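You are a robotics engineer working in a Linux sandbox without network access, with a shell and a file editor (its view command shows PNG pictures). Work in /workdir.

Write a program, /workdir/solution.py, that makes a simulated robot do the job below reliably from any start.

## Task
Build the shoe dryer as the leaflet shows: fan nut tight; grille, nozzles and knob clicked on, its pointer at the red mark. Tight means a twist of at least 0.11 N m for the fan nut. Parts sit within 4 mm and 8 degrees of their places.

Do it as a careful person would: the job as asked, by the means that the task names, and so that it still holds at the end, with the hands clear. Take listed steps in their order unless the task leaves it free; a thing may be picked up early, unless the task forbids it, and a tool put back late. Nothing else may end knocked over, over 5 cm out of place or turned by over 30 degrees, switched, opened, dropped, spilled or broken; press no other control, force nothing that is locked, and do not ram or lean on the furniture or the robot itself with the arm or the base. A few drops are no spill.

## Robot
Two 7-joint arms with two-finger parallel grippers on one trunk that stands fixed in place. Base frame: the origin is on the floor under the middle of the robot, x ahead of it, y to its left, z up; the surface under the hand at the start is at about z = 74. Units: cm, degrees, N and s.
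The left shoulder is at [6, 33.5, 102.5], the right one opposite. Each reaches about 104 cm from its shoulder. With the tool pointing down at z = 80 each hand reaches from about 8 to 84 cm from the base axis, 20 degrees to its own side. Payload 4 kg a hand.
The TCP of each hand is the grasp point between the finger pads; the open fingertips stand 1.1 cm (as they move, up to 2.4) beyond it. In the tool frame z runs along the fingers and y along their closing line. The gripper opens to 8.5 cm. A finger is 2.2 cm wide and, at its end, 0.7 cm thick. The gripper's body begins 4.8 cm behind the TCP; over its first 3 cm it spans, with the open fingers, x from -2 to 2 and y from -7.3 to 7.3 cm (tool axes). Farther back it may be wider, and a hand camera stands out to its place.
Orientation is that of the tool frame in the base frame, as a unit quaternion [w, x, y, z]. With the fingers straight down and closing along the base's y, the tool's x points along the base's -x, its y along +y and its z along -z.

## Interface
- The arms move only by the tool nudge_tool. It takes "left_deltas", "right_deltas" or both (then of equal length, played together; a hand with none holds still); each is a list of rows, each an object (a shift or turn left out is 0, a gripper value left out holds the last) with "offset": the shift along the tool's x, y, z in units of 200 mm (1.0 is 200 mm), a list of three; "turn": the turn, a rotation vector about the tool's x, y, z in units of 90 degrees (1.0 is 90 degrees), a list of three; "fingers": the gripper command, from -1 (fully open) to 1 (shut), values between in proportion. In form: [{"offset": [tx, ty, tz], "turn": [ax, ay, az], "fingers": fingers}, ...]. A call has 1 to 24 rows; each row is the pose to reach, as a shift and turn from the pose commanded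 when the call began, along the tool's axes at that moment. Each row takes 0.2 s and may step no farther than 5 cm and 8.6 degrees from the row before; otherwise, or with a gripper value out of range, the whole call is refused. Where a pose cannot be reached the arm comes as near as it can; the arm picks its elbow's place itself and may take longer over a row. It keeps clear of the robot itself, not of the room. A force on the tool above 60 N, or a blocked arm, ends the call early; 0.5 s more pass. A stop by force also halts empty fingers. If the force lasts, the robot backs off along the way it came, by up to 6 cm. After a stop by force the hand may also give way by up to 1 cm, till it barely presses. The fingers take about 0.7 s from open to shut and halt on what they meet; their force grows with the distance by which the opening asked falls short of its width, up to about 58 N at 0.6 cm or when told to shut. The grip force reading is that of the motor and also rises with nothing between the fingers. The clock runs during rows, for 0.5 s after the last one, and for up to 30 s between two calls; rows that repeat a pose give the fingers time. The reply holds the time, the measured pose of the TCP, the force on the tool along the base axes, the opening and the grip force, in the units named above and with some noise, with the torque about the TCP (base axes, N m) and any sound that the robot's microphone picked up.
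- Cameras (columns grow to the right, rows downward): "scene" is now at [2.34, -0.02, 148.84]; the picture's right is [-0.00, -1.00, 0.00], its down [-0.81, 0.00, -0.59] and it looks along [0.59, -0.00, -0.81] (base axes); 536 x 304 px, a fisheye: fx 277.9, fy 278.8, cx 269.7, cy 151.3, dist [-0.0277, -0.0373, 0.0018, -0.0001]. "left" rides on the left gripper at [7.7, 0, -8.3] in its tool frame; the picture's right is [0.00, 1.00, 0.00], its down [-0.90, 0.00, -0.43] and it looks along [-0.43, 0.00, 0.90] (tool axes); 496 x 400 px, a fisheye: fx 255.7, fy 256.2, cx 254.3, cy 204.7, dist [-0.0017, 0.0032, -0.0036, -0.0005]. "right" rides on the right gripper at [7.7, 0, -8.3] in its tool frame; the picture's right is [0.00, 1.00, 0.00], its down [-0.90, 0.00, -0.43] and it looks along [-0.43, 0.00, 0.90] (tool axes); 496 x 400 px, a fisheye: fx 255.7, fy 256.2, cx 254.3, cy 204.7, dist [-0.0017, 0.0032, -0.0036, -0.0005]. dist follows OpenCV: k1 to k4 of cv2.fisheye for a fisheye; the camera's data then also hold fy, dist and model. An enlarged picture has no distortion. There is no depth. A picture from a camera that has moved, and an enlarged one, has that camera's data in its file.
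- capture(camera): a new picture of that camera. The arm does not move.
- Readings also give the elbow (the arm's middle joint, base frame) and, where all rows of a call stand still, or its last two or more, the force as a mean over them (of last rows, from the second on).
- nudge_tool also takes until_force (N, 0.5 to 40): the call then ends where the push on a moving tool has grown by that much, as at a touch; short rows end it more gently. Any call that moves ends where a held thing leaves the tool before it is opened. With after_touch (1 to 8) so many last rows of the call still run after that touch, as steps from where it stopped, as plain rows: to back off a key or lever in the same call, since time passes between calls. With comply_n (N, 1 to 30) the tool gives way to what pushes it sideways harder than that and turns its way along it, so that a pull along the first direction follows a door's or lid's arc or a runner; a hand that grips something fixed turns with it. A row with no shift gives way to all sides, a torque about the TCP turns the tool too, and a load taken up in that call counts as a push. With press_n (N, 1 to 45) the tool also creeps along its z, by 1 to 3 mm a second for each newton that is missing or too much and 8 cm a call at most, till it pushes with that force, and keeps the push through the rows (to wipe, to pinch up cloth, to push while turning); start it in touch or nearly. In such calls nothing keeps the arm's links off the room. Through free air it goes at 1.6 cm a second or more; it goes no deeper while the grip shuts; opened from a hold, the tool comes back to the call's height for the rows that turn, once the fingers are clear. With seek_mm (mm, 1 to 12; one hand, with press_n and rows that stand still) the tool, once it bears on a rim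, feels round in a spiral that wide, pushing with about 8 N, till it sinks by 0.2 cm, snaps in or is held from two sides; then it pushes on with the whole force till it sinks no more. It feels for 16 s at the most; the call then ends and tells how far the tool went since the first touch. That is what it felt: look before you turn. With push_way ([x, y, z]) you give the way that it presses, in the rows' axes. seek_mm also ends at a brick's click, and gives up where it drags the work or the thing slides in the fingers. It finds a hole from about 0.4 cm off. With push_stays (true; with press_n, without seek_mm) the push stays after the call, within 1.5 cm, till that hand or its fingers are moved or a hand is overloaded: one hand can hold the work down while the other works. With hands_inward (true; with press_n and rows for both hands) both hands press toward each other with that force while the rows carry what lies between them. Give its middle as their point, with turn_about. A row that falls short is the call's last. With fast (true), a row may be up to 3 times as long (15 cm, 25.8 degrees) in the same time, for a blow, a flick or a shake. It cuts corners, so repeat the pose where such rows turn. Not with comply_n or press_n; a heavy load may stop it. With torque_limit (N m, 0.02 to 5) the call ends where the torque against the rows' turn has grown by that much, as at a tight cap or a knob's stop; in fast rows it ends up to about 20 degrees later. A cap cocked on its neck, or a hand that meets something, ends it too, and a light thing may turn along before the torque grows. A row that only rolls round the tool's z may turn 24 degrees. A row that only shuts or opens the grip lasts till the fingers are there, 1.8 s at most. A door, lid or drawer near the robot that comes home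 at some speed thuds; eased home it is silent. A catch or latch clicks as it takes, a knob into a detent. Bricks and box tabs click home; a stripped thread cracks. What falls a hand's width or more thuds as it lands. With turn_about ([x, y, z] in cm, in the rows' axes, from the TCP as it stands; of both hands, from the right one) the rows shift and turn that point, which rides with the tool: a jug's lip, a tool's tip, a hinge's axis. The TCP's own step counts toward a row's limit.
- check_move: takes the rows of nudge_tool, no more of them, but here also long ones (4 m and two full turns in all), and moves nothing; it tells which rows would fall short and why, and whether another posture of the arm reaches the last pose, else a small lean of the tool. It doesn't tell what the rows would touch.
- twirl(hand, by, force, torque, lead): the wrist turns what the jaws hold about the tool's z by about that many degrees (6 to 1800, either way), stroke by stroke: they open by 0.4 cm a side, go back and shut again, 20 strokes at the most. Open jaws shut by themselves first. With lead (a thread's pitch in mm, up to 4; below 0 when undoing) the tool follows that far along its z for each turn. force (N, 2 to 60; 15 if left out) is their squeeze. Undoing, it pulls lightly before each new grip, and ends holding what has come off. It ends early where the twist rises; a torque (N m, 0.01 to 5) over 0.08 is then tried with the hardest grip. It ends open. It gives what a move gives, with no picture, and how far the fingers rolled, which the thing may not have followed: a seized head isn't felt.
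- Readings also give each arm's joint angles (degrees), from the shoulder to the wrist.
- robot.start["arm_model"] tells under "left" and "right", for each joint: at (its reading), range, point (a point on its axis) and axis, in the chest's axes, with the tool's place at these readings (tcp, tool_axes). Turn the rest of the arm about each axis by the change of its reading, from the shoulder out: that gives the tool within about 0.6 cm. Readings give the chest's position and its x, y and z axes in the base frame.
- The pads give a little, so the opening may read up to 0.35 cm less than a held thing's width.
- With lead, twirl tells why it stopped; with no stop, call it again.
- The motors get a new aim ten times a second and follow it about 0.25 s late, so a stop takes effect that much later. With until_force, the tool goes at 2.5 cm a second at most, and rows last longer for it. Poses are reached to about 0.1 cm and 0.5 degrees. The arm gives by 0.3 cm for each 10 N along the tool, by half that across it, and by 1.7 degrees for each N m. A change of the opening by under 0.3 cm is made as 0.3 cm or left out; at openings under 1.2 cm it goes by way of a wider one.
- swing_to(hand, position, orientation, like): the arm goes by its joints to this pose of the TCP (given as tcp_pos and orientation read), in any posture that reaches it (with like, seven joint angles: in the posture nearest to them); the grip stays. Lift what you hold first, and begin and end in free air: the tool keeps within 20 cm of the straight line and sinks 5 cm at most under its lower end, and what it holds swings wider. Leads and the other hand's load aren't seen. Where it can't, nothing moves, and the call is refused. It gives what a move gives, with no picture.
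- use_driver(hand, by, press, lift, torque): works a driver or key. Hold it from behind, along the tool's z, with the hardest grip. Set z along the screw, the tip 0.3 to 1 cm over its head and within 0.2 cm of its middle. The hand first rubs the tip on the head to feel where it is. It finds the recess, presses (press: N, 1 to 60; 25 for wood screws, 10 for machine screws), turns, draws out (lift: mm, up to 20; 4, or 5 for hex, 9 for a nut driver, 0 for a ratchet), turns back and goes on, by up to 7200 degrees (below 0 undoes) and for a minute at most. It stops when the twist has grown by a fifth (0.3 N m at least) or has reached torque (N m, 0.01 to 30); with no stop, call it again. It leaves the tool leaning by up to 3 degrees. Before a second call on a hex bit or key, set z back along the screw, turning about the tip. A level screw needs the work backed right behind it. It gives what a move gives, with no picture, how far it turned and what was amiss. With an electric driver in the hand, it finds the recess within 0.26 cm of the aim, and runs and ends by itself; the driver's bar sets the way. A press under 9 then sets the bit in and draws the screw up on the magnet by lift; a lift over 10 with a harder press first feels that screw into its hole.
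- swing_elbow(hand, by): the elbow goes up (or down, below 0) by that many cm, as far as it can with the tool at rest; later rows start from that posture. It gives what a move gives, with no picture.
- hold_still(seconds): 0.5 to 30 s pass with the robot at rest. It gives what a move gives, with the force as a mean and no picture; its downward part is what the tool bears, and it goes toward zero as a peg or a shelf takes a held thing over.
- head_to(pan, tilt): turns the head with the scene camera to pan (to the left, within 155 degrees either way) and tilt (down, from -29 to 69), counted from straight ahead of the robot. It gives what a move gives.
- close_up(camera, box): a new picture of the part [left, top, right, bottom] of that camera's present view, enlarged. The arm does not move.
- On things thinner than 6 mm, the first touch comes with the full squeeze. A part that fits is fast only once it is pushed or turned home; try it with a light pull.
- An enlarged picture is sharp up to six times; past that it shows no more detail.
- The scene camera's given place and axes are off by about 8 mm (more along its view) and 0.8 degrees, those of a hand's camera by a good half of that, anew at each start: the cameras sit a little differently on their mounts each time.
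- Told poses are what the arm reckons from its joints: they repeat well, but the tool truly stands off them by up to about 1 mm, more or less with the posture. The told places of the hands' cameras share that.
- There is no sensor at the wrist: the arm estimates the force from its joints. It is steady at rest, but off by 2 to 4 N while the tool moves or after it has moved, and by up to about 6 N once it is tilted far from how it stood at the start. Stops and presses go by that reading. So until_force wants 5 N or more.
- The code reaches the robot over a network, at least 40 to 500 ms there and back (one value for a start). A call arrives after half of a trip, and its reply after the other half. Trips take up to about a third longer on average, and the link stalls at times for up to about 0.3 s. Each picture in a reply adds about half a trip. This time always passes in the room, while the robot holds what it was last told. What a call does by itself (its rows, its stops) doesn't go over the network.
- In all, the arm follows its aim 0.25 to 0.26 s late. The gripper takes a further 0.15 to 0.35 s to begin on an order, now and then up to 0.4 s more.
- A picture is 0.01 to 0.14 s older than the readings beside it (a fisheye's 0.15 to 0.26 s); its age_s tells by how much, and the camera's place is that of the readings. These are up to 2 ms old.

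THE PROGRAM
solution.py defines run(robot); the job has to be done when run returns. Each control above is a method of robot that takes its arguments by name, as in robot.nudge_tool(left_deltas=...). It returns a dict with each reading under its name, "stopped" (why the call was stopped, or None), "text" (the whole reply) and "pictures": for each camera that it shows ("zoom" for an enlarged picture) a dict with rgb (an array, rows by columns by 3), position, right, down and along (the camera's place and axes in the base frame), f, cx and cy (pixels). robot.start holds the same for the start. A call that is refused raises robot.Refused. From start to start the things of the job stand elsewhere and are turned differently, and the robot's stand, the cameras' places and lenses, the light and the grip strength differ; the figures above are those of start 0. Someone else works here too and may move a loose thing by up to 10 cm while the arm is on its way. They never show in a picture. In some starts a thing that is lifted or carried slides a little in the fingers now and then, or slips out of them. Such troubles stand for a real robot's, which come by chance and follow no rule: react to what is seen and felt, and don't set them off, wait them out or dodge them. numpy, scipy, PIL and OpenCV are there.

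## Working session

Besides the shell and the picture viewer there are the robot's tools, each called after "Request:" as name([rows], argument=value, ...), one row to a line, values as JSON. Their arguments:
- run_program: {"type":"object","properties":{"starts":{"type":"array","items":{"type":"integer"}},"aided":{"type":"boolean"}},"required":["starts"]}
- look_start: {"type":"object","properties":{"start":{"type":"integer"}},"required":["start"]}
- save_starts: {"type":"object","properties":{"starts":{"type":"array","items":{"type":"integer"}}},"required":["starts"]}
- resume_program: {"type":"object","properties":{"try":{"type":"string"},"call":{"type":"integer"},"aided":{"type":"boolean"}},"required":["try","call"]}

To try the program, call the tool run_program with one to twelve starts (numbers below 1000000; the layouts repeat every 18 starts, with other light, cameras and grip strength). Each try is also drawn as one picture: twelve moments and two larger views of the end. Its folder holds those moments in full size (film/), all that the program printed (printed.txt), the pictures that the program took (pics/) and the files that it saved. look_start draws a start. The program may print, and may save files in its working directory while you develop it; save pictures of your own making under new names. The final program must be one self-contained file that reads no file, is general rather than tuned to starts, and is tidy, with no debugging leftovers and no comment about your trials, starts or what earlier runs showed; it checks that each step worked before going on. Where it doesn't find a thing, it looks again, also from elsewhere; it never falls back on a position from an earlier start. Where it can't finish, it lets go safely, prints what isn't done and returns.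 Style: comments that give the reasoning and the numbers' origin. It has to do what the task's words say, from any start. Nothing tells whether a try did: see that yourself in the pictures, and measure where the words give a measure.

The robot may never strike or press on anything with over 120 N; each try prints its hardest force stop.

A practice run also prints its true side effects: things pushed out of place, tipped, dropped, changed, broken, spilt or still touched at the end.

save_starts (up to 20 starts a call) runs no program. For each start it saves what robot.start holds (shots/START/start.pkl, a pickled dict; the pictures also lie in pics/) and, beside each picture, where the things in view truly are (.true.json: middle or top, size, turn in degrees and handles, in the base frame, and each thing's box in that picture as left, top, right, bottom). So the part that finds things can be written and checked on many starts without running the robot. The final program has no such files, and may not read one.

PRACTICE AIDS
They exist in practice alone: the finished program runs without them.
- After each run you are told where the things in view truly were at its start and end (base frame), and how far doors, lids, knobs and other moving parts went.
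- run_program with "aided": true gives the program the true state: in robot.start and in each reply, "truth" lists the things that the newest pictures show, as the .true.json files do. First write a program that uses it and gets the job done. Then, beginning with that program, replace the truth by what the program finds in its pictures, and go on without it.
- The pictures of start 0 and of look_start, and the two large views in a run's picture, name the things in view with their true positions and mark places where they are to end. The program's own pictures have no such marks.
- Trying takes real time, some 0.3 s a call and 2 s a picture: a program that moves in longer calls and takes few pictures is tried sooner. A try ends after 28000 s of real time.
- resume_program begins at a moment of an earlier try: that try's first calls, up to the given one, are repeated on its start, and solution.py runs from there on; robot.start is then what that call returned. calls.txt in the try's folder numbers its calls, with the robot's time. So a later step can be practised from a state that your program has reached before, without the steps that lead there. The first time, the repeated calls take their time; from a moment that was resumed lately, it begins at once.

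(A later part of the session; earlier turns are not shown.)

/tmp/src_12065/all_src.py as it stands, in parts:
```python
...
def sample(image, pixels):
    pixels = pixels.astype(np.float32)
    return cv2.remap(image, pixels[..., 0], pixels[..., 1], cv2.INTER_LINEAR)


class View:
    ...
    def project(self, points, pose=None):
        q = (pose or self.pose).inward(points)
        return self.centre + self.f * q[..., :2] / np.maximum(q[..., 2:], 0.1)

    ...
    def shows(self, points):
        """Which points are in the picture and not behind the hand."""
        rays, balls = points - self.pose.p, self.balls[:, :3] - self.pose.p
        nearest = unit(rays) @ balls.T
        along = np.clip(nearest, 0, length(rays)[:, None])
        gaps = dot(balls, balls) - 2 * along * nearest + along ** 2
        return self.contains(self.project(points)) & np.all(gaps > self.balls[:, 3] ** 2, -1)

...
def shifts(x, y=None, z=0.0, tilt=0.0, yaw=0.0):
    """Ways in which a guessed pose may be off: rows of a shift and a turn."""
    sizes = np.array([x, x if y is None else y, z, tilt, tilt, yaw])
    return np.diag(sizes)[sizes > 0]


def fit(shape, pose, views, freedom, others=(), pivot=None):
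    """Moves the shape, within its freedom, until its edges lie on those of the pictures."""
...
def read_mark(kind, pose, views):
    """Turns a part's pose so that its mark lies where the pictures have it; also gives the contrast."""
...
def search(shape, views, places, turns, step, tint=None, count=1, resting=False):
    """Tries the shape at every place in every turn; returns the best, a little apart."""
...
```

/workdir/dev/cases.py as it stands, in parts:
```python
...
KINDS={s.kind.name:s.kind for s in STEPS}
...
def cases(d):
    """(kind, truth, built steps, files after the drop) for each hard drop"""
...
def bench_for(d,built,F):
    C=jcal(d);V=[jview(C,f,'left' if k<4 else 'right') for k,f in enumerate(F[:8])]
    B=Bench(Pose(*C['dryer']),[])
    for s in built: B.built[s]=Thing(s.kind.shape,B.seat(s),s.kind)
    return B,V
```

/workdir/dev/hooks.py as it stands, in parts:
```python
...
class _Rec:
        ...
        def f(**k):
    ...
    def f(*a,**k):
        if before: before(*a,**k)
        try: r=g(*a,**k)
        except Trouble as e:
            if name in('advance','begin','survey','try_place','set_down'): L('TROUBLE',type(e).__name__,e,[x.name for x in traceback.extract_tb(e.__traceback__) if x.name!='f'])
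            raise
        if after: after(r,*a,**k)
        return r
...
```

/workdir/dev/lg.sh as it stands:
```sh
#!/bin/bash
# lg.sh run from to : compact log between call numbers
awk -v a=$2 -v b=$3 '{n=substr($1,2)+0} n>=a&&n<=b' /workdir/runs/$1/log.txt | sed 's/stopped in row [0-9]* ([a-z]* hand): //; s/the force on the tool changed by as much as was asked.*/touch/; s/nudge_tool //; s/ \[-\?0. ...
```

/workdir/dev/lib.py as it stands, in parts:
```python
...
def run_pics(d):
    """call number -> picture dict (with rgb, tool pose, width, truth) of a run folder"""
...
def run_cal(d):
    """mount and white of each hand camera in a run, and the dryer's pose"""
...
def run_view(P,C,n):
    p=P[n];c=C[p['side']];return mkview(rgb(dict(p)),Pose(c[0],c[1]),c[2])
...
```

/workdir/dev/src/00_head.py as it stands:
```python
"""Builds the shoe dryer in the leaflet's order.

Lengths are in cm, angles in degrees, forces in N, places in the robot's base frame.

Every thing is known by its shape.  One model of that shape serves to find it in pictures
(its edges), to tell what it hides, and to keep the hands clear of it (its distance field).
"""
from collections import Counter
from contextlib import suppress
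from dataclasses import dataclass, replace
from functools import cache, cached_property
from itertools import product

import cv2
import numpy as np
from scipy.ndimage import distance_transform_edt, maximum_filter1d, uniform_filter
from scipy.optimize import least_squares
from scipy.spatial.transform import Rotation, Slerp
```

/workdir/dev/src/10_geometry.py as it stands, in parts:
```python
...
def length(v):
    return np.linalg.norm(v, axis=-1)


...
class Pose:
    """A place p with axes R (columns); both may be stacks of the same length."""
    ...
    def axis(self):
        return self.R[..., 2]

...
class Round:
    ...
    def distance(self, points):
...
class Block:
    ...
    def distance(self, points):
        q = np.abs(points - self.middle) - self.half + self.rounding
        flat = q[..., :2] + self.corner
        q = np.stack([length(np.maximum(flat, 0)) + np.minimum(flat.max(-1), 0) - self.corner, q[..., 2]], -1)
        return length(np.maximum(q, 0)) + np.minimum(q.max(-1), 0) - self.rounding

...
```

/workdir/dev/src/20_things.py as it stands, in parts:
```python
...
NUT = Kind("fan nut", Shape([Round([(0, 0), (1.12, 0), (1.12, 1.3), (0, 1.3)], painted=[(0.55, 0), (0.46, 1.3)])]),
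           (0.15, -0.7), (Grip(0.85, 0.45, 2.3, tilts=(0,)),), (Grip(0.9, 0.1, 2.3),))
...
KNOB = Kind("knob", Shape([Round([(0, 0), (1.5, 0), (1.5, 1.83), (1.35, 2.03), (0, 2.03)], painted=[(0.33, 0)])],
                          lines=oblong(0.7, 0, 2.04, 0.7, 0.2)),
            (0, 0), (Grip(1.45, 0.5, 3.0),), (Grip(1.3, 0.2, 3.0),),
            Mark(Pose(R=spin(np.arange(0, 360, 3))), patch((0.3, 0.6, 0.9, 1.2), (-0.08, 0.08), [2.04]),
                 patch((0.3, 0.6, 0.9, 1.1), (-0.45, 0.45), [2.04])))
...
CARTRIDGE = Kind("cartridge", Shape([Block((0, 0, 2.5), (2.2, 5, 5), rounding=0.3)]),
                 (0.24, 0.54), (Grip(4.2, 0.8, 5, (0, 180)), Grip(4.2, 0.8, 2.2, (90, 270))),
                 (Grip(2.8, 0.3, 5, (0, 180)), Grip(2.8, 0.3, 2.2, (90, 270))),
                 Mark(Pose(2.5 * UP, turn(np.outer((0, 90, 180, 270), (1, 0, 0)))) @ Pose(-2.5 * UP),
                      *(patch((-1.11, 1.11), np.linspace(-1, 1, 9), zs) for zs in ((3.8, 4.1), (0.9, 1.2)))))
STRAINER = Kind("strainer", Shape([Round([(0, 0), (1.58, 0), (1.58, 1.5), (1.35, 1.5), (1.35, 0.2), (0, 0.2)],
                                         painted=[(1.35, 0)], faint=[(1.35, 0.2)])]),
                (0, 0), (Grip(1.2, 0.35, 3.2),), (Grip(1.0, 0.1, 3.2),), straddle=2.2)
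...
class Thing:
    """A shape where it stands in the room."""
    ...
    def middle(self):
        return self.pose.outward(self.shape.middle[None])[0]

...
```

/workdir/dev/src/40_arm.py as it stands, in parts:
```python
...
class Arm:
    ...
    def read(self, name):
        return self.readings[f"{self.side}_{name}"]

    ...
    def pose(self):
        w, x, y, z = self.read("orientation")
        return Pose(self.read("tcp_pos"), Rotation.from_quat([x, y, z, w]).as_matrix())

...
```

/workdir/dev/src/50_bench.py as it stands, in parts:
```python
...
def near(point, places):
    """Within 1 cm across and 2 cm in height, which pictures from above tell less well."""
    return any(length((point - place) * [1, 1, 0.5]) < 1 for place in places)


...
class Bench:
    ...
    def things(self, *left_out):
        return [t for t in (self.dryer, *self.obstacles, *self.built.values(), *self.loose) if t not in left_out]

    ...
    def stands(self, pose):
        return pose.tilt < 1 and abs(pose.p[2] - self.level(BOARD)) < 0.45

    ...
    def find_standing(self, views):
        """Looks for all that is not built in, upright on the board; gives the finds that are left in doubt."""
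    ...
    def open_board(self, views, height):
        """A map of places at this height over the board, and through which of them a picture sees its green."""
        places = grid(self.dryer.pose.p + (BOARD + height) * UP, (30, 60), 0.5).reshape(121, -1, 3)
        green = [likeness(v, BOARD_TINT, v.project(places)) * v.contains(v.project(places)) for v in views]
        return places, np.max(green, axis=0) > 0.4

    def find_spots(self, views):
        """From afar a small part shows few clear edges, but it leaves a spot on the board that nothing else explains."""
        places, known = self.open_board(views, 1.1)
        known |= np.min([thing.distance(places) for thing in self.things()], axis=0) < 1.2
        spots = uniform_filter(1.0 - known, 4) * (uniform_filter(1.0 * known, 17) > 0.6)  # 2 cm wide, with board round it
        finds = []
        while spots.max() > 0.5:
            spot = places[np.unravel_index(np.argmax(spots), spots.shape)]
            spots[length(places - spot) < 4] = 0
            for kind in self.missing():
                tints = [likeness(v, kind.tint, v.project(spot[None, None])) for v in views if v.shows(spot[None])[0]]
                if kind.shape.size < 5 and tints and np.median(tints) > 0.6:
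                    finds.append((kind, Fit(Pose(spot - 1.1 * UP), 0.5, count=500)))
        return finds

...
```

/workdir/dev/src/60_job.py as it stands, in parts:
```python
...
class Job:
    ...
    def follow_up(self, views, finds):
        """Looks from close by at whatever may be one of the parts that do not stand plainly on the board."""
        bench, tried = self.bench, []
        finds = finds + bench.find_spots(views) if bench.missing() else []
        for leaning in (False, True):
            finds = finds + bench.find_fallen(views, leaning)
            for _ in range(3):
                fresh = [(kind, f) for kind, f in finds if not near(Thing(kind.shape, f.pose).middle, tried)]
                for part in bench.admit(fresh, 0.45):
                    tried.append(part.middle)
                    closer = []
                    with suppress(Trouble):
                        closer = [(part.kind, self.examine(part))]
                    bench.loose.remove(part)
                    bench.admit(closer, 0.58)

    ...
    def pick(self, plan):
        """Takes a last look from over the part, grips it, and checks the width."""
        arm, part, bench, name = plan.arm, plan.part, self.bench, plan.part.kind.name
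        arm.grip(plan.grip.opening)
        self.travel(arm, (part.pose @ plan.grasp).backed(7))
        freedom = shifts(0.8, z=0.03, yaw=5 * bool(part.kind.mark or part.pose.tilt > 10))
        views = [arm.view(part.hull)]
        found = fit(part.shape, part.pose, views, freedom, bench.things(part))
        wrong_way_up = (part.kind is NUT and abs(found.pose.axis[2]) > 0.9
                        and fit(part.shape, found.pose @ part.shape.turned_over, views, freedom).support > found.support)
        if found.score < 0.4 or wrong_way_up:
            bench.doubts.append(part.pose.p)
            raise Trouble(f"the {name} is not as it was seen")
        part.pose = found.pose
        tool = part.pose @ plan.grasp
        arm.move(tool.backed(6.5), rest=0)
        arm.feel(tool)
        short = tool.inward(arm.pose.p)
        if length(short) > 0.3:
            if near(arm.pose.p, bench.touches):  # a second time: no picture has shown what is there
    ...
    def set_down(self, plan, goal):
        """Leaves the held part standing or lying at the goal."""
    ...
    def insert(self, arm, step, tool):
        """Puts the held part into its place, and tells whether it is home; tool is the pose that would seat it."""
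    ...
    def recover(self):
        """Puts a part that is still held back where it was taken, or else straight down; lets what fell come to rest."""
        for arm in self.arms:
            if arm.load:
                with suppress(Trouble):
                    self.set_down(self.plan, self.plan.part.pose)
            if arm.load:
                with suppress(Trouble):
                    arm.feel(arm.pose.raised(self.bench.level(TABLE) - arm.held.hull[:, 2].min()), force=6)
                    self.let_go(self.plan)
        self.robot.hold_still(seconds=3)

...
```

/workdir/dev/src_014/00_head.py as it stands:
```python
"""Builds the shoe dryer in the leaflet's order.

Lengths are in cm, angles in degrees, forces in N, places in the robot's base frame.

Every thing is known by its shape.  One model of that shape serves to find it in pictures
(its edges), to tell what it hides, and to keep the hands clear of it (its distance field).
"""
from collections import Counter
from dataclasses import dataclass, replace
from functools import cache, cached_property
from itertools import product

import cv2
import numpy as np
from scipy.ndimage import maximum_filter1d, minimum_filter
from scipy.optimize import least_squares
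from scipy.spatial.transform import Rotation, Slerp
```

```bash
cd /workdir && cat > /tmp/a17.py <<'EOF'
import sys;sys.path.insert(0,'/workdir/dev')
from cases import *
d=f'/workdir/runs/018_start2'
for kind,t,built,F in cases(d):
    if kind is CARTRIDGE or t[1]==43: continue
    B,V=bench_for(d,built,F);B.find_standing(V)
    print([(p.kind.name,p.middle.round(1).tolist()) for p in B.loose if p.kind in(KNOB,STRAINER,NUT,CARTRIDGE)])
    places,known=B.open_board(V,1.1);k0=known.copy()
    known |= np.min([thing.distance(places) for thing in B.things()], axis=0) < 1.2
    a=uniform_filter(1.0 - known, 4);b=uniform_filter(1.0 * known, 17)
    m=length((places-[36.5,-16,0])[...,:2])<1.5
    print(a[m].max(),b[m].mean());i,j=np.argwhere(m).mean(0).astype(int);print(k0[i-4:i+5,j-4:j+5]*1)
    for v in V:
        if v.shows(places[i,j][None])[0]: print(sample(v.tint,v.project(places[i-3:i+4,j][None]))[0].round(2).tolist())
EOF
timeout 550 python3 /tmp/a17.py
```

```text
[('strainer', [37.7, 23.9, 75.5]), ('strainer', [37.6, 30.9, 75.4]), ('strainer', [37.7, 45.0, 75.3]), ('fan nut', [37.7, -32.1, 75.6]), ('strainer', [37.7, 37.9, 75.4]), ('cartridge', [27.1, -17.0, 77.5]), ('knob', [79.7, -34.2, 75.9])]
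0.5 0.9688581314878891
[[1 1 1 1 1 1 1 1 1]
 [1 1 1 0 1 1 1 1 1]
 [1 1 1 0 0 1 1 1 1]
 [1 1 0 0 0 0 1 1 1]
 [1 1 1 1 1 0 0 1 1]
 [1 1 1 1 1 1 1 1 1]
 [1 1 1 1 1 1 1 1 1]
 [1 1 1 1 1 1 1 1 1]
 [1 1 1 1 1 1 1 1 1]]
[[-0.20999999344348907, -0.10999999940395355], [-0.10000000149011612, -0.019999999552965164], [-0.019999999552965164, 0.03999999910593033], [-0.019999999552965164, 0.019999999552965164], [-0.05999999865889549, -0.009999999776482582], [-0.10000000149011612, -0.07000000029802322], [-0.18000000715255737, -0.09000000357627869]]
[[-0.18000000715255737, -0.07999999821186066], [-0.07999999821186066, 0.019999999552965164], [-0.029999999329447746, 0.05000000074505806], [-0.019999999552965164, 0.03999999910593033], [-0.019999999552965164, 0.03999999910593033], [-0.05000000074505806, 0.019999999552965164], [-0.1899999976158142, -0.07000000029802322]]
[[-0.12999999523162842, 0.009999999776482582], [-0.05000000074505806, 0.05999999865889549], [-0.05000000074505806, 0.05000000074505806], [-0.029999999329447746, 0.03999999910593033], [-0.09000000357627869, -0.009999999776482582], [-0.10000000149011612, -0.07000000029802322], [-0.12999999523162842, -0.10000000149011612]]
[[-0.05999999865889549, 0.03999999910593033], [-0.029999999329447746, 0.03999999910593033], [-0.05999999865889549, 0.009999999776482582], [-0.10999999940395355, -0.03999999910593033], [-0.10999999940395355, -0.07999999821186066], [-0.07000000029802322, -0.07000000029802322], [-0.09000000357627869, -0.07999999821186066]]
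[('knob', [36.2, -15.9, 76.0]), ('fan nut', [37.7, -32.1, 75.6]), ('strainer', [37.8, 30.9, 75.5]), ('strainer', [37.7, 45.0, 75.4]), ('strainer', [37.7, 37.9, 75.4])]
0.0 1.0
[[1 1 1 1 1 1 1 1 1]
 [1 1 1 1 1 1 1 1 1]
 [1 1 1 0 0 1 1 1 1]
 [1 1 0 0 0 0 1 1 1]
 [1 1 0 0 0 0 0 1 1]
 [1 1 1 1 1 1 1 1 1]
 [1 1 1 1 1 1 1 1 1]
 [1 1 1 1 1 1 1 1 1]
 [1 1 1 1 1 1 1 1 1]]
[[-0.23000000417232513, -0.11999999731779099], [-0.10999999940395355, -0.029999999329447746], [-0.07000000029802322, 0.0], [-0.009999999776482582, 0.03999999910593033], [-0.019999999552965164, 0.019999999552965164], [-0.03999999910593033, 0.019999999552965164], [-0.09000000357627869, -0.029999999329447746]]
[[-0.20999999344348907, -0.10999999940395355], [-0.09000000357627869, -0.029999999329447746], [-0.019999999552965164, 0.029999999329447746], [-0.019999999552965164, 0.029999999329447746], [-0.03999999910593033, -0.009999999776482582], [-0.07999999821186066, -0.019999999552965164], [-0.18000000715255737, -0.05999999865889549]]
[[-0.1899999976158142, -0.07999999821186066], [-0.07999999821186066, 0.019999999552965164], [-0.029999999329447746, 0.03999999910593033], [-0.019999999552965164, 0.03999999910593033], [-0.019999999552965164, 0.03999999910593033], [-0.05999999865889549, -0.0], [-0.20000000298023224, -0.07999999821186066]]
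[[-0.11999999731779099, 0.0], [-0.05000000074505806, 0.05000000074505806], [-0.03999999910593033, 0.05999999865889549], [-0.029999999329447746, 0.03999999910593033], [-0.09000000357627869, -0.009999999776482582], [-0.09000000357627869, -0.05999999865889549], [-0.12999999523162842, -0.07999999821186066]]
[[-0.07000000029802322, 0.029999999329447746], [-0.03999999910593033, 0.029999999329447746], [-0.05000000074505806, 0.009999999776482582], [-0.07000000029802322, -0.019999999552965164], [-0.09000000357627869, -0.05000000074505806], [-0.07999999821186066, -0.07000000029802322], [-0.10000000149011612, -0.07000000029802322]]
```

```bash
cd /workdir && cat runs/01[78]_start*/log.txt | grep "fit pick" | python3 -c "
import sys,re,collections
D=collections.defaultdict(list)
for l in sys.stdin:
    m=re.search(r'fit pick (.*?) score (\S+) shown (\S+)',l);t=re.search(r'truetilt (\d+)',l)
    D[m[1],'up' if not t or int(t[1])<3 else 'odd'].append(float(m[2]))
for k in sorted(D): print(k,len(D[k]),sorted(D[k])[:9],'median',sorted(D[k])[len(D[k])//2])
"
```

```text
('blue nozzle', 'odd') 1 [0.36] median 0.36
('blue nozzle', 'up') 25 [0.65, 0.66, 0.67, 0.67, 0.67, 0.69, 0.69, 0.7, 0.7] median 0.71
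('cartridge', 'odd') 3 [0.29, 0.91, 0.97] median 0.91
('cartridge', 'up') 16 [0.83, 0.93, 0.93, 0.93, 0.94, 0.95, 0.95, 0.95, 0.96] median 0.96
('fan nut', 'odd') 9 [0.76, 0.78, 0.8, 0.8, 0.81, 0.84, 0.85, 0.85, 0.86] median 0.81
('fan nut', 'up') 39 [0.81, 0.82, 0.82, 0.84, 0.84, 0.84, 0.84, 0.85, 0.85] median 0.87
('fan wheel', 'odd') 6 [0.76, 0.8, 0.81, 0.85, 0.86, 0.87] median 0.85
('fan wheel', 'up') 21 [0.82, 0.84, 0.85, 0.85, 0.85, 0.85, 0.86, 0.86, 0.86] median 0.87
('filter', 'up') 14 [0.77, 0.81, 0.82, 0.83, 0.84, 0.87, 0.87, 0.88, 0.88] median 0.88
('grille', 'up') 11 [0.82, 0.83, 0.83, 0.84, 0.85, 0.85, 0.86, 0.87, 0.87] median 0.85
('knob', 'odd') 2 [0.38, 0.39] median 0.39
('knob', 'up') 21 [0.52, 0.76, 0.78, 0.8, 0.81, 0.82, 0.82, 0.82, 0.83] median 0.83
('long pipe', 'odd') 4 [0.57, 0.75, 0.82, 0.83] median 0.82
('long pipe', 'up') 30 [0.07, 0.67, 0.68, 0.7, 0.71, 0.72, 0.72, 0.72, 0.73] median 0.75
('orange nozzle', 'up') 27 [0.1, 0.36, 0.64, 0.67, 0.68, 0.68, 0.68, 0.69, 0.7] median 0.72
('short pipe', 'odd') 2 [0.75, 0.75] median 0.75
('short pipe', 'up') 27 [0.67, 0.69, 0.7, 0.7, 0.71, 0.72, 0.72, 0.73, 0.73] median 0.74
('strainer', 'odd') 5 [0.52, 0.54, 0.64, 0.68, 0.71] median 0.64
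('strainer', 'up') 76 [0.28, 0.43, 0.8, 0.82, 0.83, 0.83, 0.84, 0.84, 0.84] median 0.87
```

```bash
cd /workdir && grep -A3 -E "fit pick (knob score 0\.(3|5)|strainer score 0\.[45]|long pipe score 0\.5|blue nozzle score 0\.3|cartridge score 0\.2)" runs/01[78]_start*/log.txt | cut -c6-215
```

```text
017_start7/log.txt:[207 633s]   fit pick knob score 0.52 shown 1.00 n 245 moved [-0.3, -0.09, 0.0] [0.0, 0.0, -0.6] err[-0.8, 81.88, -2.4] truetilt 0 dyaw -104
017_start7/log.txt-[209 639s]     nudge_tool {'until_force': 9} z 77.32 F [-1.8, -1.1, 3.0] stopped in row 18 (right hand): the force on the tool changed by as much as was asked; the commanded pose now 
017_start7/log.txt-[210 641s] TROUBLE Trouble the fingers met something beside the knob ['advance', 'pick']
017_start7/log.txt-[232 680s]   fit refined dryer score 0.54 shown 0.42 n 1924 moved [-0.01, -0.01, 0.0] [0.0, 0.0, -0.0] [54.09, -11.96, 80.39]

017_start7/log.txt:[500 1347s]   fit pick knob score 0.39 shown 1.00 n 344 moved [0.2, 0.36, 0.01] [0.0, 0.0, 0.2] err[-12.08, 63.27, -0.32] truetilt 180 dyaw 44
017_start7/log.txt-[500 1347s] TROUBLE Trouble the knob is not where it was seen ['advance', 'pick']
017_start7/log.txt-[520 1380s]   fit refined dryer score 0.55 shown 0.43 n 1937 moved [0.0, 0.01, 0.0] [0.0, 0.0, 0.1] [54.09, -11.97, 80.39]
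017_start7/log.txt-[520 1380s]  try_place

017_start7/log.txt:[559 1488s]   fit pick knob score 0.38 shown 1.00 n 344 moved [0.12, 0.38, 0.01] [-0.0, 0.0, -0.3] err[-12.17, 63.29, -0.34] truetilt 180 dyaw 43
017_start7/log.txt-[559 1488s] TROUBLE Trouble the knob is not where it was seen ['advance', 'pick']
017_start7/log.txt-[561 1496s] end real 1850

018_start1/log.txt:[287 748s]   fit pick blue nozzle score 0.36 shown 1.00 n 287 moved [-0.04, -0.21, -0.0] [0.0, 0.0, 0.0] err[-0.01, -0.49, -0.21] truetilt 61
018_start1/log.txt-[287 748s] TROUBLE Trouble the blue nozzle is not where it was seen ['advance', '_install2', 'install', 'pick']
018_start1/log.txt-[308 790s]   fit refined dryer score 0.70 shown 0.51 n 2618 moved [-0.0, 0.02, 0.0] [0.0, 0.0, 0.0] [49.0, -1.89, 80.39]
018_start1/log.txt-[308 790s]  try_place

018_start14/log.txt:[483 1200s]   fit pick long pipe score 0.57 shown 1.00 n 341 moved [0.01, -0.01, -0.02] [-0.0, 0.0, 0.1] err[0.07, 0.05, -0.05] truetilt 88
018_start14/log.txt-[486 1208s]   gripped 3.13
018_start14/log.txt-[486 1208s]  set_down at [47.1, 31.9, 76.9] tilt 90
018_start14/log.txt-[489 1213s]   fit see_load long pipe score 0.74 shown 0.90 n 241 moved [-0.02, -0.05, 0.12] [-0.5, 0.3, -0.0] err[-0.02, -0.01, -0.05] truetilt 90

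018_start16/log.txt:[474 1249s]   fit pick cartridge score 0.29 shown 1.00 n 250 moved [0.21, 0.22, 0.0] [0.0, 0.0, -0.0] err[0.88, 1.55, 0.04] truetilt 90 dyaw -78
018_start16/log.txt-[474 1249s] TROUBLE Trouble the cartridge is not where it was seen ['advance', '_install2', 'install', 'pick']
018_start16/log.txt-[495 1282s]   fit refined dryer score 0.70 shown 0.52 n 2707 moved [0.01, -0.02, 0.0] [0.0, 0.0, 0.0] [53.95, -12.02, 80.43]
018_start16/log.txt-[495 1282s]  try_place

018_start16/log.txt:[899 2399s]   fit pick strainer score 0.54 shown 1.00 n 476 moved [-0.07, -0.0, 0.01] [0.0, 0.0, 0.0] err[-0.11, -0.03, 0.09] truetilt 180
018_start16/log.txt-[902 2406s]   gripped 3.12
018_start16/log.txt-[905 2411s]   fit see_load strainer score 0.62 shown 1.00 n 228 moved [-0.08, -0.03, -0.15] [-0.4, 1.5, 0.0] err[-0.16, -0.04, -0.05] truetilt 180
018_start16/log.txt-[905 2411s]   fit aim dryer score 0.76 shown 0.22 n 205 moved [-0.05, 0.01, 0.0] [0.0, 0.0, -0.0] [53.93, -11.99, 80.43]

018_start2/log.txt:[686 2054s]   fit pick strainer score 0.52 shown 0.96 n 486 moved [-0.12, 0.34, -0.0] [0.0, 0.0, 0.0] err[0.12, 0.14, -0.75] truetilt 44
018_start2/log.txt-[689 2062s]   gripped 3.12
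018_start2/log.txt-[692 2068s]   fit see_load strainer score 0.54 shown 1.00 n 254 moved [-0.31, 0.09, 0.47] [2.6, 9.5, 0.1] err[-0.13, -0.0, -0.16] truetilt 41
018_start2/log.txt-[692 2068s]   fit aim dryer score 0.56 shown 0.30 n 274 moved [-0.05, 0.01, 0.0] [0.0, 0.0, -0.0] [49.04, 2.88, 80.4]

018_start2/log.txt:[779 2312s]   fit pick strainer score 0.43 shown 1.00 n 469 moved [-0.25, -0.13, -0.0] [-0.0, -0.0, 1.4] err[0.55, 0.07, 0.83] truetilt 0
018_start2/log.txt-[784 2324s] TROUBLE Trouble the fingers did not get the strainer ['advance', '_install2', 'install', 'pick']
018_start2/log.txt-[804 2358s]   fit refined dryer score 0.62 shown 0.56 n 2834 moved [0.0, -0.0, 0.0] [0.0, 0.0, -0.0] [49.08, 2.87, 80.4]
018_start2/log.txt-[804 2358s]  try_place
```

```bash
cd /workdir && dev/lg.sh 018_start16 860 930 200 | grep -v "fit refined"; echo; dev/lg.sh 018_start2 640 700 200 | grep -v "fit refined"
```

```text
[862 2268s]   fit identify strainer score 0.23 shown 1.00 n 717 moved [0.08, -0.04, -0.46] [-0.0, 3.1, 0.5] err[6.7, 6.86, -3.07] truetilt 0
[862 2268s]   fit identify strainer score 0.30 shown 1.00 n 822 moved [0.08, 0.37, -0.64] [0.0, 6.0, -0.0] err[6.69, 5.26, -2.91] truetilt 0
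[862 2268s]   fit identify strainer score 0.26 shown 1.00 n 768 moved [0.08, -0.03, -0.52] [-0.0, 3.1, 0.5] err[6.69, 6.85, -3.05] truetilt 0
[862 2268s]   fit identify strainer score 0.23 shown 1.00 n 707 moved [0.07, 0.11, -0.56] [0.0, 6.1, -0.0] err[6.7, 5.0, -2.98] truetilt 0
[862 2268s]  examined [69.3, -17.5, 75.7] score 0.30 tilt 94 err[6.69, 5.26, -2.91] truetilt 0
[862 2268s]  examine strainer [79.8, -54.3, 76.2] tilt 70
[869 2315s]   fit identify strainer score 0.22 shown 1.00 n 795 moved [0.27, 0.05, -0.06] [1.6, 0.4, -4.7] err[17.44, -31.49, -2.44] truetilt 0
[869 2315s]   fit identify strainer score 0.30 shown 1.00 n 745 moved [-0.17, -0.01, 0.25] [4.3, 3.4, -7.5] err[16.19, -29.77, -1.49] truetilt 0
[869 2315s]   fit identify strainer score 0.19 shown 1.00 n 788 moved [0.3, -0.08, -0.03] [1.2, 0.3, -3.2] err[17.47, -31.51, -2.41] truetilt 0
[869 2315s]   fit identify strainer score 0.28 shown 1.00 n 760 moved [-0.19, 0.22, 0.32] [4.4, 3.1, -7.7] err[16.19, -29.76, -1.5] truetilt 0
[869 2315s]  examined [78.8, -52.6, 77.1] score 0.30 tilt 116 err[16.19, -29.77, -1.49] truetilt 0
[869 2315s] survey: missing ['knob', 'strainer'] dryer [53.98, -11.99, 80.43] 0.01 odd []
[890 2354s]  examine strainer [87.4, -27.9, 76.3] tilt 104
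[896 2391s]   fit identify strainer score 0.11 shown 1.00 n 786 moved [0.16, 0.37, 0.28] [1.9, 1.0, 6.4] err[24.87, -4.7, -2.0] truetilt 0
[896 2391s]   fit identify strainer score 0.17 shown 1.00 n 830 moved [-0.26, 0.18, -0.03] [0.8, -2.6, 1.4] err[26.15, -6.9, -1.27] truetilt 0
[896 2391s]   fit identify strainer score 0.10 shown 1.00 n 727 moved [0.0, 0.42, 0.31] [2.5, 0.8, 6.4] err[24.88, -4.71, -2.01] truetilt 0
[896 2391s]   fit identify strainer score 0.17 shown 1.00 n 904 moved [-0.32, -0.11, 0.02] [-3.8, 1.6, -6.6] err[26.09, -7.11, -1.23] truetilt 0
[896 2391s]  examined [88.7, -29.7, 77.3] score 0.17 tilt 117 err[26.15, -6.9, -1.27] truetilt 0
[896 2391s] survey: missing ['knob', 'strainer'] dryer [53.99, -11.99, 80.43] 0.04 odd []
[896 2391s] == step 8 strainer
[896 2391s]  plan right tilt 0 merit -0.0 from [37.1, 4.3, 74.9] ptilt 0 to [45.5, -22.8, 81.5]
[899 2399s]   fit pick strainer score 0.54 shown 1.00 n 476 moved [-0.07, -0.0, 0.01] err[-0.11, -0.03, 0.09] truetilt 180
[902 2406s]   gripped 3.12
[905 2411s]   fit see_load strainer score 0.62 shown 1.00 n 228 moved [-0.08, -0.03, -0.15] [-0.4, 1.5, 0.0] err[-0.16, -0.04, -0.05] truetilt 180
[905 2411s]   fit aim dryer score 0.76 shown 0.22 n 205 moved [-0.05, 0.01, 0.0] [53.93, -11.99, 80.43]
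[905 2411s]   fit aim dryer score 0.86 shown 0.91 n 125 moved [-0.03, -0.01, -0.04] [45.4, -22.8, 80.39]
[907 2415s]   inserted gap 3.05 xy [0.03, -0.02] home True
[910 2418s]   fit identify strainer score 0.69 shown 0.55 n 227 moved [0.04, -0.1, 0.04] err[-0.12, -0.09, 0.07] truetilt 180
[910 2418s]   fit identify strainer score 0.69 shown 0.54 n 226 moved [0.06, -0.1, -0.61] err[-0.1, -0.09, 0.13] truetilt 180
[910 2418s]   inspect proud 0.09
[910 2418s] RESULT 8 strainer ok
[910 2418s] == step 9 strainer
[910 2418s] TROUBLE Trouble no strainer is to be seen ['advance']
[913 2426s]  swing right [-72.7, 23.9, -64.3, 89.7, 21.7, 80.1, -13.3]

[655 1928s]  try_place
[658 1944s]   fit identify strainer score 0.32 shown 0.34 n 142 moved [0.07, 0.07, -0.54] err[6.29, 10.21, 0.27] truetilt 153
[658 1944s]   fit identify strainer score 0.31 shown 0.64 n 290 moved [0.07, 0.0, 0.65] err[6.29, 10.14, 2.16] truetilt 153
[658 1944s]   inspect None
[661 1951s]     {'until_force': 9} z 84.45 F [-1.7, 1.1, 2.5] touch
[662 1954s]   pressed proud 2.70
[663 1954s]   fit identify strainer score 0.32 shown 0.35 n 146 moved [0.05, 0.05, -0.51] err[6.28, 10.19, 0.3] truetilt 153
[663 1954s]   fit identify strainer score 0.35 shown 0.69 n 312 moved [-0.04, -0.05, 0.49] err[6.19, 10.09, 2.0] truetilt 153
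[663 1954s]   inspect None
[663 1954s]  examine strainer [51.3, 3.4, 78.0] tilt 161
[669 1985s]   fit identify strainer score 0.70 shown 0.95 n 771 moved [0.06, -0.05, -0.21] [-3.0, -10.1, -3.9] err[0.1, -0.19, 0.05] truetilt 153
[669 1985s]   fit identify strainer score 0.70 shown 0.95 n 772 moved [0.03, -0.0, -0.03] [-6.3, -12.1, -5.8] err[0.1, -0.19, 0.05] truetilt 153
[669 1985s]   fit identify strainer score 0.62 shown 0.96 n 854 moved [0.32, -0.16, -0.14] [-3.1, -10.1, -3.9] err[0.09, -0.19, 0.05] truetilt 153
[669 1985s]   fit identify strainer score 0.61 shown 0.96 n 848 moved [0.34, -0.2, 0.02] [-6.1, -11.4, -5.5] err[0.1, -0.19, 0.04] truetilt 153
[669 1985s]  examined [51.5, 3.3, 77.9] score 0.70 tilt 153 err[0.1, -0.19, 0.05] truetilt 153
[669 1985s]  examine knob [79.4, -40.3, 76.0] tilt 83
[676 2001s]   fit identify knob score 0.08 shown 1.00 n 809 moved [0.27, -0.27, 0.19] [1.6, 3.6, 5.1] err[43.25, -24.56, -0.18] truetilt 90 dyaw 9
[676 2001s]   fit identify knob score 0.20 shown 1.00 n 710 moved [-0.47, -0.08, -0.2] [-0.4, 6.6, 2.4] err[40.41, -26.4, -1.44] truetilt 90 dyaw 33
[676 2001s]   fit identify knob score 0.25 shown 1.00 n 724 moved [0.48, -0.19, 0.14] [7.7, -2.0, 12.4] err[43.15, -24.46, -0.08] truetilt 90 dyaw -136
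[676 2001s]   fit identify knob score 0.15 shown 1.00 n 763 moved [-0.46, -0.14, -0.1] [-0.0, 5.2, 2.8] err[40.43, -26.37, -1.54] truetilt 90 dyaw -140
[676 2001s]  examined [79.7, -40.5, 76.3] score 0.25 tilt 89 err[43.15, -24.46, -0.08] truetilt 90 dyaw 39
[676 2001s]  examine knob [56.6, 2.5, 82.1] tilt 98
[683 2046s]   fit identify knob score 0.22 shown 0.84 n 645 moved [0.01, 0.17, 0.07] [0.6, 7.7, 2.3] err[20.11, 18.7, 5.67] truetilt 90 dyaw -145
[683 2046s]   fit identify knob score 0.25 shown 0.94 n 596 moved [0.36, -0.12, -0.07] [0.0, -2.8, -0.0] err[19.69, 18.37, 5.02] truetilt 90 dyaw 36
[683 2046s]   fit identify knob score 0.15 shown 0.92 n 768 moved [-0.05, -0.06, -0.02] [-1.2, 2.0, 5.7] err[20.08, 18.33, 5.74] truetilt 90 dyaw 48
[683 2046s]   fit identify knob score 0.22 shown 0.94 n 697 moved [0.46, -0.09, 0.2] [1.5, 2.2, 1.5] err[19.79, 18.42, 5.31] truetilt 90 dyaw -132
[683 2046s]  examined [56.2, 2.4, 81.4] score 0.25 tilt 103 err[19.69, 18.37, 5.02] truetilt 90 dyaw 36
[683 2046s] survey: missing ['knob'] dryer [49.09, 2.87, 80.4] -0.2 odd [('strainer', [51.5, 3.3, 77.9], 153, 'err[0.1, -0.19, 0.05] truetilt 153')]
[683 2046s] == step 7 strainer
[683 2046s]  plan left tilt 0 merit -0.8 from [40.1, 38.7, 74.9] ptilt 0 to [57.6, 13.6, 81.5]
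[686 2054s]   fit pick strainer score 0.52 shown 0.96 n 486 moved [-0.12, 0.34, -0.0] err[0.12, 0.14, -0.75] truetilt 44
[689 2062s]   gripped 3.12
[692 2068s]   fit see_load strainer score 0.54 shown 1.00 n 254 moved [-0.31, 0.09, 0.47] [2.6, 9.5, 0.1] err[-0.13, -0.0, -0.16] truetilt 41
[692 2068s]   fit aim dryer score 0.56 shown 0.30 n 274 moved [-0.05, 0.01, 0.0] [49.04, 2.88, 80.4]
[692 2068s]   fit aim dryer score 0.74 shown 1.00 n 145 moved [0.03, 0.02, -0.01] [57.62, 13.66, 80.39]
[692 2068s] TROUBLE Trouble the strainer has slid too deep between the fingers ['advance', '_install2', 'install', 'aim']
[692 2068s]  set_down at [40.0, 39.0, 74.9] tilt 0
[695 2075s]   fit see_load strainer score 0.60 shown 1.00 n 664 moved [-0.08, -0.01, -0.08] [-0.4, 1.3, -0.0] err[-0.07, -0.09, -0.33] truetilt 32
[697 2079s]     {'until_force': 6} z 78.08 F [-0.8, -0.2, 2.4] touch
```

```bash
cd /workdir && cat > /tmp/a18.py <<'EOF'
import sys;sys.path.insert(0,'/workdir/dev')
from cases import *
import collections
NM={'fan wheel':'fan wheel','fan nut':'fan nut','filter':'dust filter','grille':'fan grille','knob':'timer knob','cartridge':'scent cartridge','strainer':'lint strainer','short pipe':'short air pipe','long pipe':'long air pipe','blue nozzle':'blue shoe nozzle'}
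D=collections.defaultdict(list)
for d in sorted(glob.glob('/workdir/runs/01[78]_start*'))[int(sys.argv[1])::2]:
    if not os.path.exists(d+'/rec.pkl'): continue
    P=run_pics(d);C=run_cal(d);frm=None
    for l in open(d+'/log.txt'):
        m=re.search(r' plan .* from (\[.*?\]) ptilt (\d+)',l)
        if m: frm=np.array(eval(m[1]));pt=int(m[2])
        m=re.search(r'^\[(\d+) .*fit pick (.*?) score .* moved (\[.*?\]).*truetilt (\d+)',l)
        if not m or pt>1 or m[2] in('cartridge',): continue
        k=KINDS[m[2]];v=run_view(P,C,int(m[1]));pose=Pose(frm+eval(m[3]))
        if k is KNOB: pose=read_mark(k,pose,[v])[0]
        fr=shifts(.8,z=.03,yaw=5*(k is KNOB));a=fit(k.shape,pose,[v],fr);b=fit(k.shape,a.pose@k.shape.turned_over,[v],fr)
        D[k.name,'up' if int(m[4])<3 else 'ODD'].append((round(a.support-b.support),round(float(a.score),2),round(float(b.score),2)))
for k in sorted(D): print(k,len(D[k]),sorted(D[k])[:6])
EOF
export OMP_NUM_THREADS=1 OPENBLAS_NUM_THREADS=1; (timeout 550 python3 /tmp/a18.py 0 > /tmp/o1.txt 2>&1 &  timeout 550 python3 /tmp/a18.py 1 > /tmp/o2.txt 2>&1; wait); cat /tmp/o1.txt /tmp/o2.txt
```

```text
('blue nozzle', 'up') 8 [(136, 0.73, 0.25), (140, 0.72, 0.23), (144, 0.71, 0.24), (148, 0.9, 0.31), (150, 0.67, 0.26), (153, 0.75, 0.28)]
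('fan nut', 'ODD') 2 [(-21, 0.85, 0.9), (-16, 0.86, 0.89)]
('fan nut', 'up') 18 [(43, 0.85, 0.66), (45, 0.83, 0.63), (47, 0.84, 0.63), (47, 0.86, 0.65), (47, 0.86, 0.65), (47, 0.87, 0.66)]
('fan wheel', 'up') 8 [(375, 0.85, 0.43), (383, 0.87, 0.41), (387, 0.87, 0.4), (400, 0.88, 0.38), (401, 0.88, 0.37), (408, 0.87, 0.39)]
('filter', 'up') 6 [(384, 0.87, 0.37), (389, 0.89, 0.38), (393, 0.85, 0.35), (393, 0.88, 0.35), (407, 0.89, 0.37), (414, 0.89, 0.35)]
('grille', 'up') 5 [(981, 0.85, 0.28), (1031, 0.83, 0.24), (1046, 0.87, 0.29), (1074, 0.86, 0.26), (1089, 0.85, 0.23)]
('knob', 'up') 9 [(56, 0.74, 0.81), (85, 0.77, 0.76), (103, 0.83, 0.78), (113, 0.82, 0.73), (122, 0.85, 0.74), (123, 0.85, 0.75)]
('long pipe', 'up') 8 [(62, 0.67, 0.49), (63, 0.81, 0.69), (73, 0.71, 0.49), (73, 0.8, 0.6), (76, 0.74, 0.52), (88, 0.77, 0.52)]
('short pipe', 'up') 8 [(103, 0.71, 0.51), (111, 0.76, 0.55), (115, 0.76, 0.54), (119, 0.74, 0.51), (122, 0.7, 0.46), (128, 0.73, 0.48)]
('strainer', 'ODD') 1 [(-3, 0.51, 0.55)]
('strainer', 'up') 25 [(41, 0.84, 0.84), (42, 0.86, 0.86), (44, 0.87, 0.87), (44, 0.89, 0.89), (45, 0.88, 0.88), (46, 0.87, 0.85)]
('blue nozzle', 'up') 10 [(126, 0.86, 0.33), (134, 0.68, 0.23), (150, 0.72, 0.23), (152, 0.71, 0.26), (157, 0.74, 0.26), (159, 0.66, 0.22)]
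('fan nut', 'ODD') 6 [(-32, 0.76, 0.86), (-27, 0.77, 0.86), (-21, 0.84, 0.89), (-18, 0.81, 0.86), (-7, 0.8, 0.81), (-6, 0.8, 0.8)]
('fan nut', 'up') 20 [(24, 0.81, 0.71), (42, 0.82, 0.64), (43, 0.87, 0.69), (43, 0.88, 0.69), (46, 0.86, 0.65), (46, 0.88, 0.67)]
('fan wheel', 'up') 10 [(368, 0.85, 0.39), (374, 0.87, 0.45), (389, 0.85, 0.38), (391, 0.87, 0.39), (394, 0.88, 0.4), (395, 0.87, 0.39)]
('filter', 'up') 8 [(328, 0.85, 0.38), (343, 0.88, 0.39), (353, 0.87, 0.38), (354, 0.84, 0.37), (370, 0.83, 0.34), (387, 0.88, 0.34)]
('grille', 'up') 6 [(956, 0.82, 0.25), (973, 0.83, 0.27), (984, 0.85, 0.25), (1079, 0.87, 0.24), (1094, 0.87, 0.2), (1142, 0.87, 0.23)]
('knob', 'up') 11 [(85, 0.79, 0.8), (103, 0.83, 0.78), (103, 0.84, 0.8), (106, 0.83, 0.79), (109, 0.83, 0.75), (111, 0.82, 0.76)]
('long pipe', 'up') 10 [(52, 0.75, 0.63), (63, 0.72, 0.54), (64, 0.79, 0.62), (69, 0.71, 0.52), (69, 0.74, 0.54), (100, 0.77, 0.48)]
('short pipe', 'up') 10 [(108, 0.73, 0.53), (111, 0.71, 0.5), (114, 0.72, 0.51), (115, 0.75, 0.53), (118, 0.73, 0.51), (119, 0.78, 0.55)]
('strainer', 'ODD') 2 [(-18, 0.63, 0.73), (-16, 0.54, 0.62)]
('strainer', 'up') 34 [(-26, 0.28, 0.34), (23, 0.83, 0.88), (37, 0.85, 0.86), (41, 0.85, 0.85), (42, 0.85, 0.84), (42, 0.86, 0.88)]
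```

```bash
cd /workdir && cat > dev/ed.py <<'EOF'
def sub(f,a,b):
    s=open('/workdir/dev/src/'+f).read();assert s.count(a)==1,(f,a,s.count(a));open('/workdir/dev/src/'+f,'w').write(s.replace(a,b))
EOF
python3 - <<'EOF'
import sys;sys.path.insert(0,'dev')
from ed import sub
sub('60_job.py','''        wrong_way_up = (part.kind is NUT and abs(found.pose.axis[2]) > 0.9
                        and fit(part.shape, found.pose @ part.shape.turned_over, views, freedom).support > found.support)
        if found.score < 0.4 or wrong_way_up:
''','''        # From afar a fallen part can pass for a standing one; from here it then reaches 0.55, the right pose 0.64 or more.
        least = 0.58 if bench.stands(part.pose) and not near(part.pose.p, bench.doubts) else 0.4
        if found.score < least or part.pose.tilt < 10 and part.kind is not CARTRIDGE and found.support < fit(
                part.shape, found.pose @ part.shape.turned_over, views, freedom, bench.things(part)).support:
''')
sub('60_job.py','''        bench, tried = self.bench, []
''','''        bench, tried = self.bench, defaultdict(list)
''')
sub('60_job.py','''not near(Thing(kind.shape, f.pose).middle, tried)]''','''not near(Thing(kind.shape, f.pose).middle, tried[kind])]''')
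sub('60_job.py','''tried.append(part.middle)''','''tried[part.kind].append(part.middle)''')
sub('00_head.py','from collections import Counter','from collections import Counter, defaultdict')
sub('60_job.py','''            if arm.load:
                with suppress(Trouble):
                    self.set_down(self.plan, self.plan.part.pose)
''','''            if arm.load:
                self.bench.doubts.append(self.plan.part.pose.p)
                with suppress(Trouble):
                    self.set_down(self.plan, self.plan.part.pose)
''')
sub('50_bench.py','''uniform_filter(1.0 - known, 4) * (uniform_filter(1.0 * known, 17) > 0.6)  # 2 cm wide, with board round it''','''uniform_filter(1.0 - known, 3) * (uniform_filter(1.0 * known, 17) > 0.6)  # 1.5 cm wide, with board round it''')
EOF
grep -E "DROP|RESULT|TROUBLE|survey:" runs/018_start1/log.txt | cut -c1-260 | head -50
```

```text
[45 103s] survey: missing [] dryer [48.99, -1.87, 80.39] 0.04 odd []
[60 159s] RESULT 6 strainer ok
[74 189s] RESULT 7 strainer ok
[90 226s] RESULT 8 strainer ok
[104 256s] RESULT 9 strainer ok
[112 274s] TROUBLE Trouble injected drop ['advance', '_install2', 'install', 'carry', 'travel', 'go', 'follow', '_nudge2']
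[114 278s] DROP long pipe ([53.0, 32.3, 76.7], 88, [74.4, 79.0]) HARD
[147 365s] survey: missing [] dryer [48.99, -1.87, 80.39] 0.06 odd [('long pipe', [52.9, 32.4, 76.7], 88, 'err[-0.06, 0.12, -0.02] truetilt 88')]
[165 411s] RESULT 10 long pipe ok
[173 429s] TROUBLE Trouble injected drop ['advance', '_install2', 'install', 'carry', 'travel', 'go', 'follow', '_nudge2']
[175 433s] DROP short pipe ([52.2, 8.9, 84.9], 0, [80.4, 89.4]) HARD
[215 550s] survey: missing [] dryer [49.0, -1.89, 80.39] 0.05 odd [('long pipe', [52.9, 32.4, 76.7], 88, 'err[-0.05, 0.14, 0.01] truetilt 88'), ('short pipe', [52.2, 9.0, 84.9], 0, 'err[-0.0, 0.08, 0.05] truetilt 0')]
[235 595s] RESULT 12 short pipe ok
[244 620s] TROUBLE Trouble injected drop ['advance', '_install2', 'install', 'carry', 'travel', 'go', 'follow', '_nudge2']
[246 624s] DROP blue nozzle ([46.9, 15.6, 78.2], 61, [73.8, 82.6]) HARD
[283 734s] survey: missing [] dryer [49.01, -1.91, 80.39] 0.14 odd [('long pipe', [53.1, 32.4, 76.8], 88, 'err[-0.03, 0.09, 0.08] truetilt 88'), ('short pipe', [52.2, 9.0, 85.0], 0, 'err[-0.01, 0.18, 0.06] truetilt 0')]
[287 748s] TROUBLE Trouble the blue nozzle is not where it was seen ['advance', '_install2', 'install', 'pick']
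[334 882s] survey: missing [] dryer [49.0, -1.89, 80.39] 0.17 odd [('long pipe', [53.0, 32.4, 76.8], 88, 'err[-0.06, 0.11, 0.1] truetilt 88'), ('short pipe', [52.2, 9.0, 85.0], 0, 'err[0.01, 0.17, 0.06] truetilt 0'), ('blue nozzle', [46.9, 15.7, 78.3], 62, 'er
[356 929s] RESULT 14 blue nozzle ok
[364 949s] TROUBLE Trouble injected drop ['advance', '_install2', 'install', 'carry', 'travel', 'go', 'follow', '_nudge2']
[366 953s] DROP orange nozzle None HARD
[398 1040s] survey: missing [] dryer [48.98, -1.89, 80.39] 0.09 odd [('short pipe', [52.2, 9.0, 85.0], 0, 'err[-0.0, 0.17, 0.05] truetilt 0'), ('blue nozzle', [47.3, 15.7, 78.2], 62, 'err[-0.04, 0.11, 0.11] truetilt 62')]
[402 1054s] TROUBLE Trouble the orange nozzle is not where it was seen ['advance', '_install2', 'install', 'pick']
[453 1212s] survey: missing [] dryer [49.01, -1.9, 80.39] 0.17 odd [('long pipe', [53.1, 32.4, 76.8], 88, 'err[-0.03, 0.09, 0.08] truetilt 88'), ('blue nozzle', [47.3, 15.7, 78.2], 62, 'err[-0.05, 0.11, 0.12] truetilt 62'), ('orange nozzle', [35.9, 23.1, 78.1]
[474 1258s] RESULT 16 orange nozzle ok
[499 1321s] TROUBLE Trouble injected drop ['advance', '_install2', 'install', 'carry', 'travel', 'go', 'follow', '_nudge2']
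[501 1325s] DROP long pipe ([52.4, 18.7, 76.7], 88, [73.6, 79.7]) HARD
[547 1460s] survey: missing [] dryer [49.0, -1.9, 80.39] 0.16 odd [('long pipe', [52.4, 18.9, 76.7], 88, 'err[-0.04, 0.17, -0.03] truetilt 88'), ('blue nozzle', [48.6, 16.1, 77.5], 90, 'err[0.03, 0.12, 0.11] truetilt 90'), ('orange nozzle', [35.9, 23.2, 77.9],
[547 1460s] TROUBLE Trouble no long pipe can be gripped ['advance']
[603 1664s] survey: missing ['short pipe'] dryer [49.0, -1.88, 80.39] 0.16 odd [('long pipe', [52.4, 18.9, 76.7], 88, 'err[-0.03, 0.19, -0.01] truetilt 88'), ('blue nozzle', [48.6, 16.1, 77.5], 90, 'err[0.03, 0.1, 0.12] truetilt 90'), ('orange nozzle', [35.9, 
[603 1664s] TROUBLE Trouble no long pipe can be gripped ['advance']
```

```bash
cd /workdir && for s in 14 10 6 0; do echo == $s; grep -E "DROP.*HARD|RESULT|TROUBLE" runs/018_start$s/log.txt | grep -v injected | cut -c1-150 | awk '{k=$3$4$5$6$7$8} k!=p{print} {p=k}' | tail -22; done
```

```text
== 14
[59 144s] RESULT 6 strainer ok
[73 170s] RESULT 7 strainer ok
[89 203s] RESULT 8 strainer ok
[103 230s] RESULT 9 strainer ok
[113 250s] DROP long pipe ([71.3, 35.1, 75.8], 88, [73.4, 78.3]) HARD
[196 490s] RESULT 10 long pipe ok
[206 513s] DROP short pipe ([58.0, 15.6, 76.7], 87, [74.0, 79.4]) HARD
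[264 661s] RESULT 12 short pipe ok
[275 688s] DROP blue nozzle ([61.4, 26.2, 77.5], 90, [73.9, 81.0]) HARD
[340 827s] RESULT 14 blue nozzle ok
[350 849s] DROP orange nozzle None HARD
[423 1028s] RESULT 16 orange nozzle ok
[426 1034s] TROUBLE Trouble the long pipe is not where it was seen ['advance', '_install2', 'install', 'pick']
[524 1291s] DROP long pipe ([82.5, 22.1, 75.8], 88, [73.5, 78.2]) HARD
== 10
[59 133s] RESULT 6 strainer ok
[73 157s] RESULT 7 strainer ok
[89 187s] RESULT 8 strainer ok
[103 212s] RESULT 9 strainer ok
[113 232s] DROP long pipe ([72.6, 13.6, 76.3], 84, [72.8, 79.9]) HARD
[172 372s] RESULT 10 long pipe ok
[182 390s] DROP short pipe ([55.9, 24.5, 78.5], 60, [73.9, 83.1]) HARD
[262 592s] RESULT 12 short pipe ok
[274 621s] DROP blue nozzle ([55.3, 5.2, 83.5], 0, [80.4, 86.6]) HARD
[345 784s] RESULT 14 blue nozzle ok
[356 807s] DROP orange nozzle None HARD
[426 972s] RESULT 16 orange nozzle ok
[452 1022s] DROP long pipe ([56.4, 6.9, 87.4], 0, [80.4, 94.4]) HARD
[532 1270s] TROUBLE Trouble no long pipe is to be seen ['advance']
== 6
[59 138s] RESULT 6 strainer ok
[73 163s] RESULT 7 strainer ok
[89 194s] RESULT 8 strainer ok
[103 219s] RESULT 9 strainer ok
[113 238s] DROP long pipe ([88.3, 20.3, 75.8], 88, [72.9, 78.8]) HARD
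[180 409s] RESULT 10 long pipe ok
[200 447s] DROP short pipe ([50.6, 18.4, 76.8], 87, [73.9, 79.6]) HARD
[252 595s] RESULT 12 short pipe ok
[263 621s] DROP blue nozzle ([43.0, -0.4, 3.1], 150, [-1.4, 7.5]) HARD
== 0
[64 139s] DROP fan wheel ([60.6, -14.2, 83.1], 23, [80.0, 86.3]) HARD
[154 316s] RESULT 0 fan wheel ok
[165 340s] DROP fan nut ([50.5, -18.3, 79.0], 90, [77.5, 80.5]) HARD
[265 562s] TROUBLE Trouble no fan nut is to be seen ['advance']
```

```bash
cd /workdir && for d in runs/01[4-8]_start*; do [ -f $d/log.txt ] && awk -v d=${d#runs/} '/== step/{st=$5" "$6" "$7; n++} /slipped/{print d, $1,$2, "step", st, "attempt#", n}' $d/log.txt; done; ls runs | grep -E "^01[4-7]" | wc -l
```

```text
016_start7 [229 594s] step 6 strainer  attempt# 7
017_start3 [286 680s] step 9 strainer  attempt# 10
017_start5 [250 650s] step 6 strainer  attempt# 8
017_start7 [146 486s] step 4 knob  attempt# 5
017_start8 [85 194s] step 0 fan wheel attempt# 1
28
```

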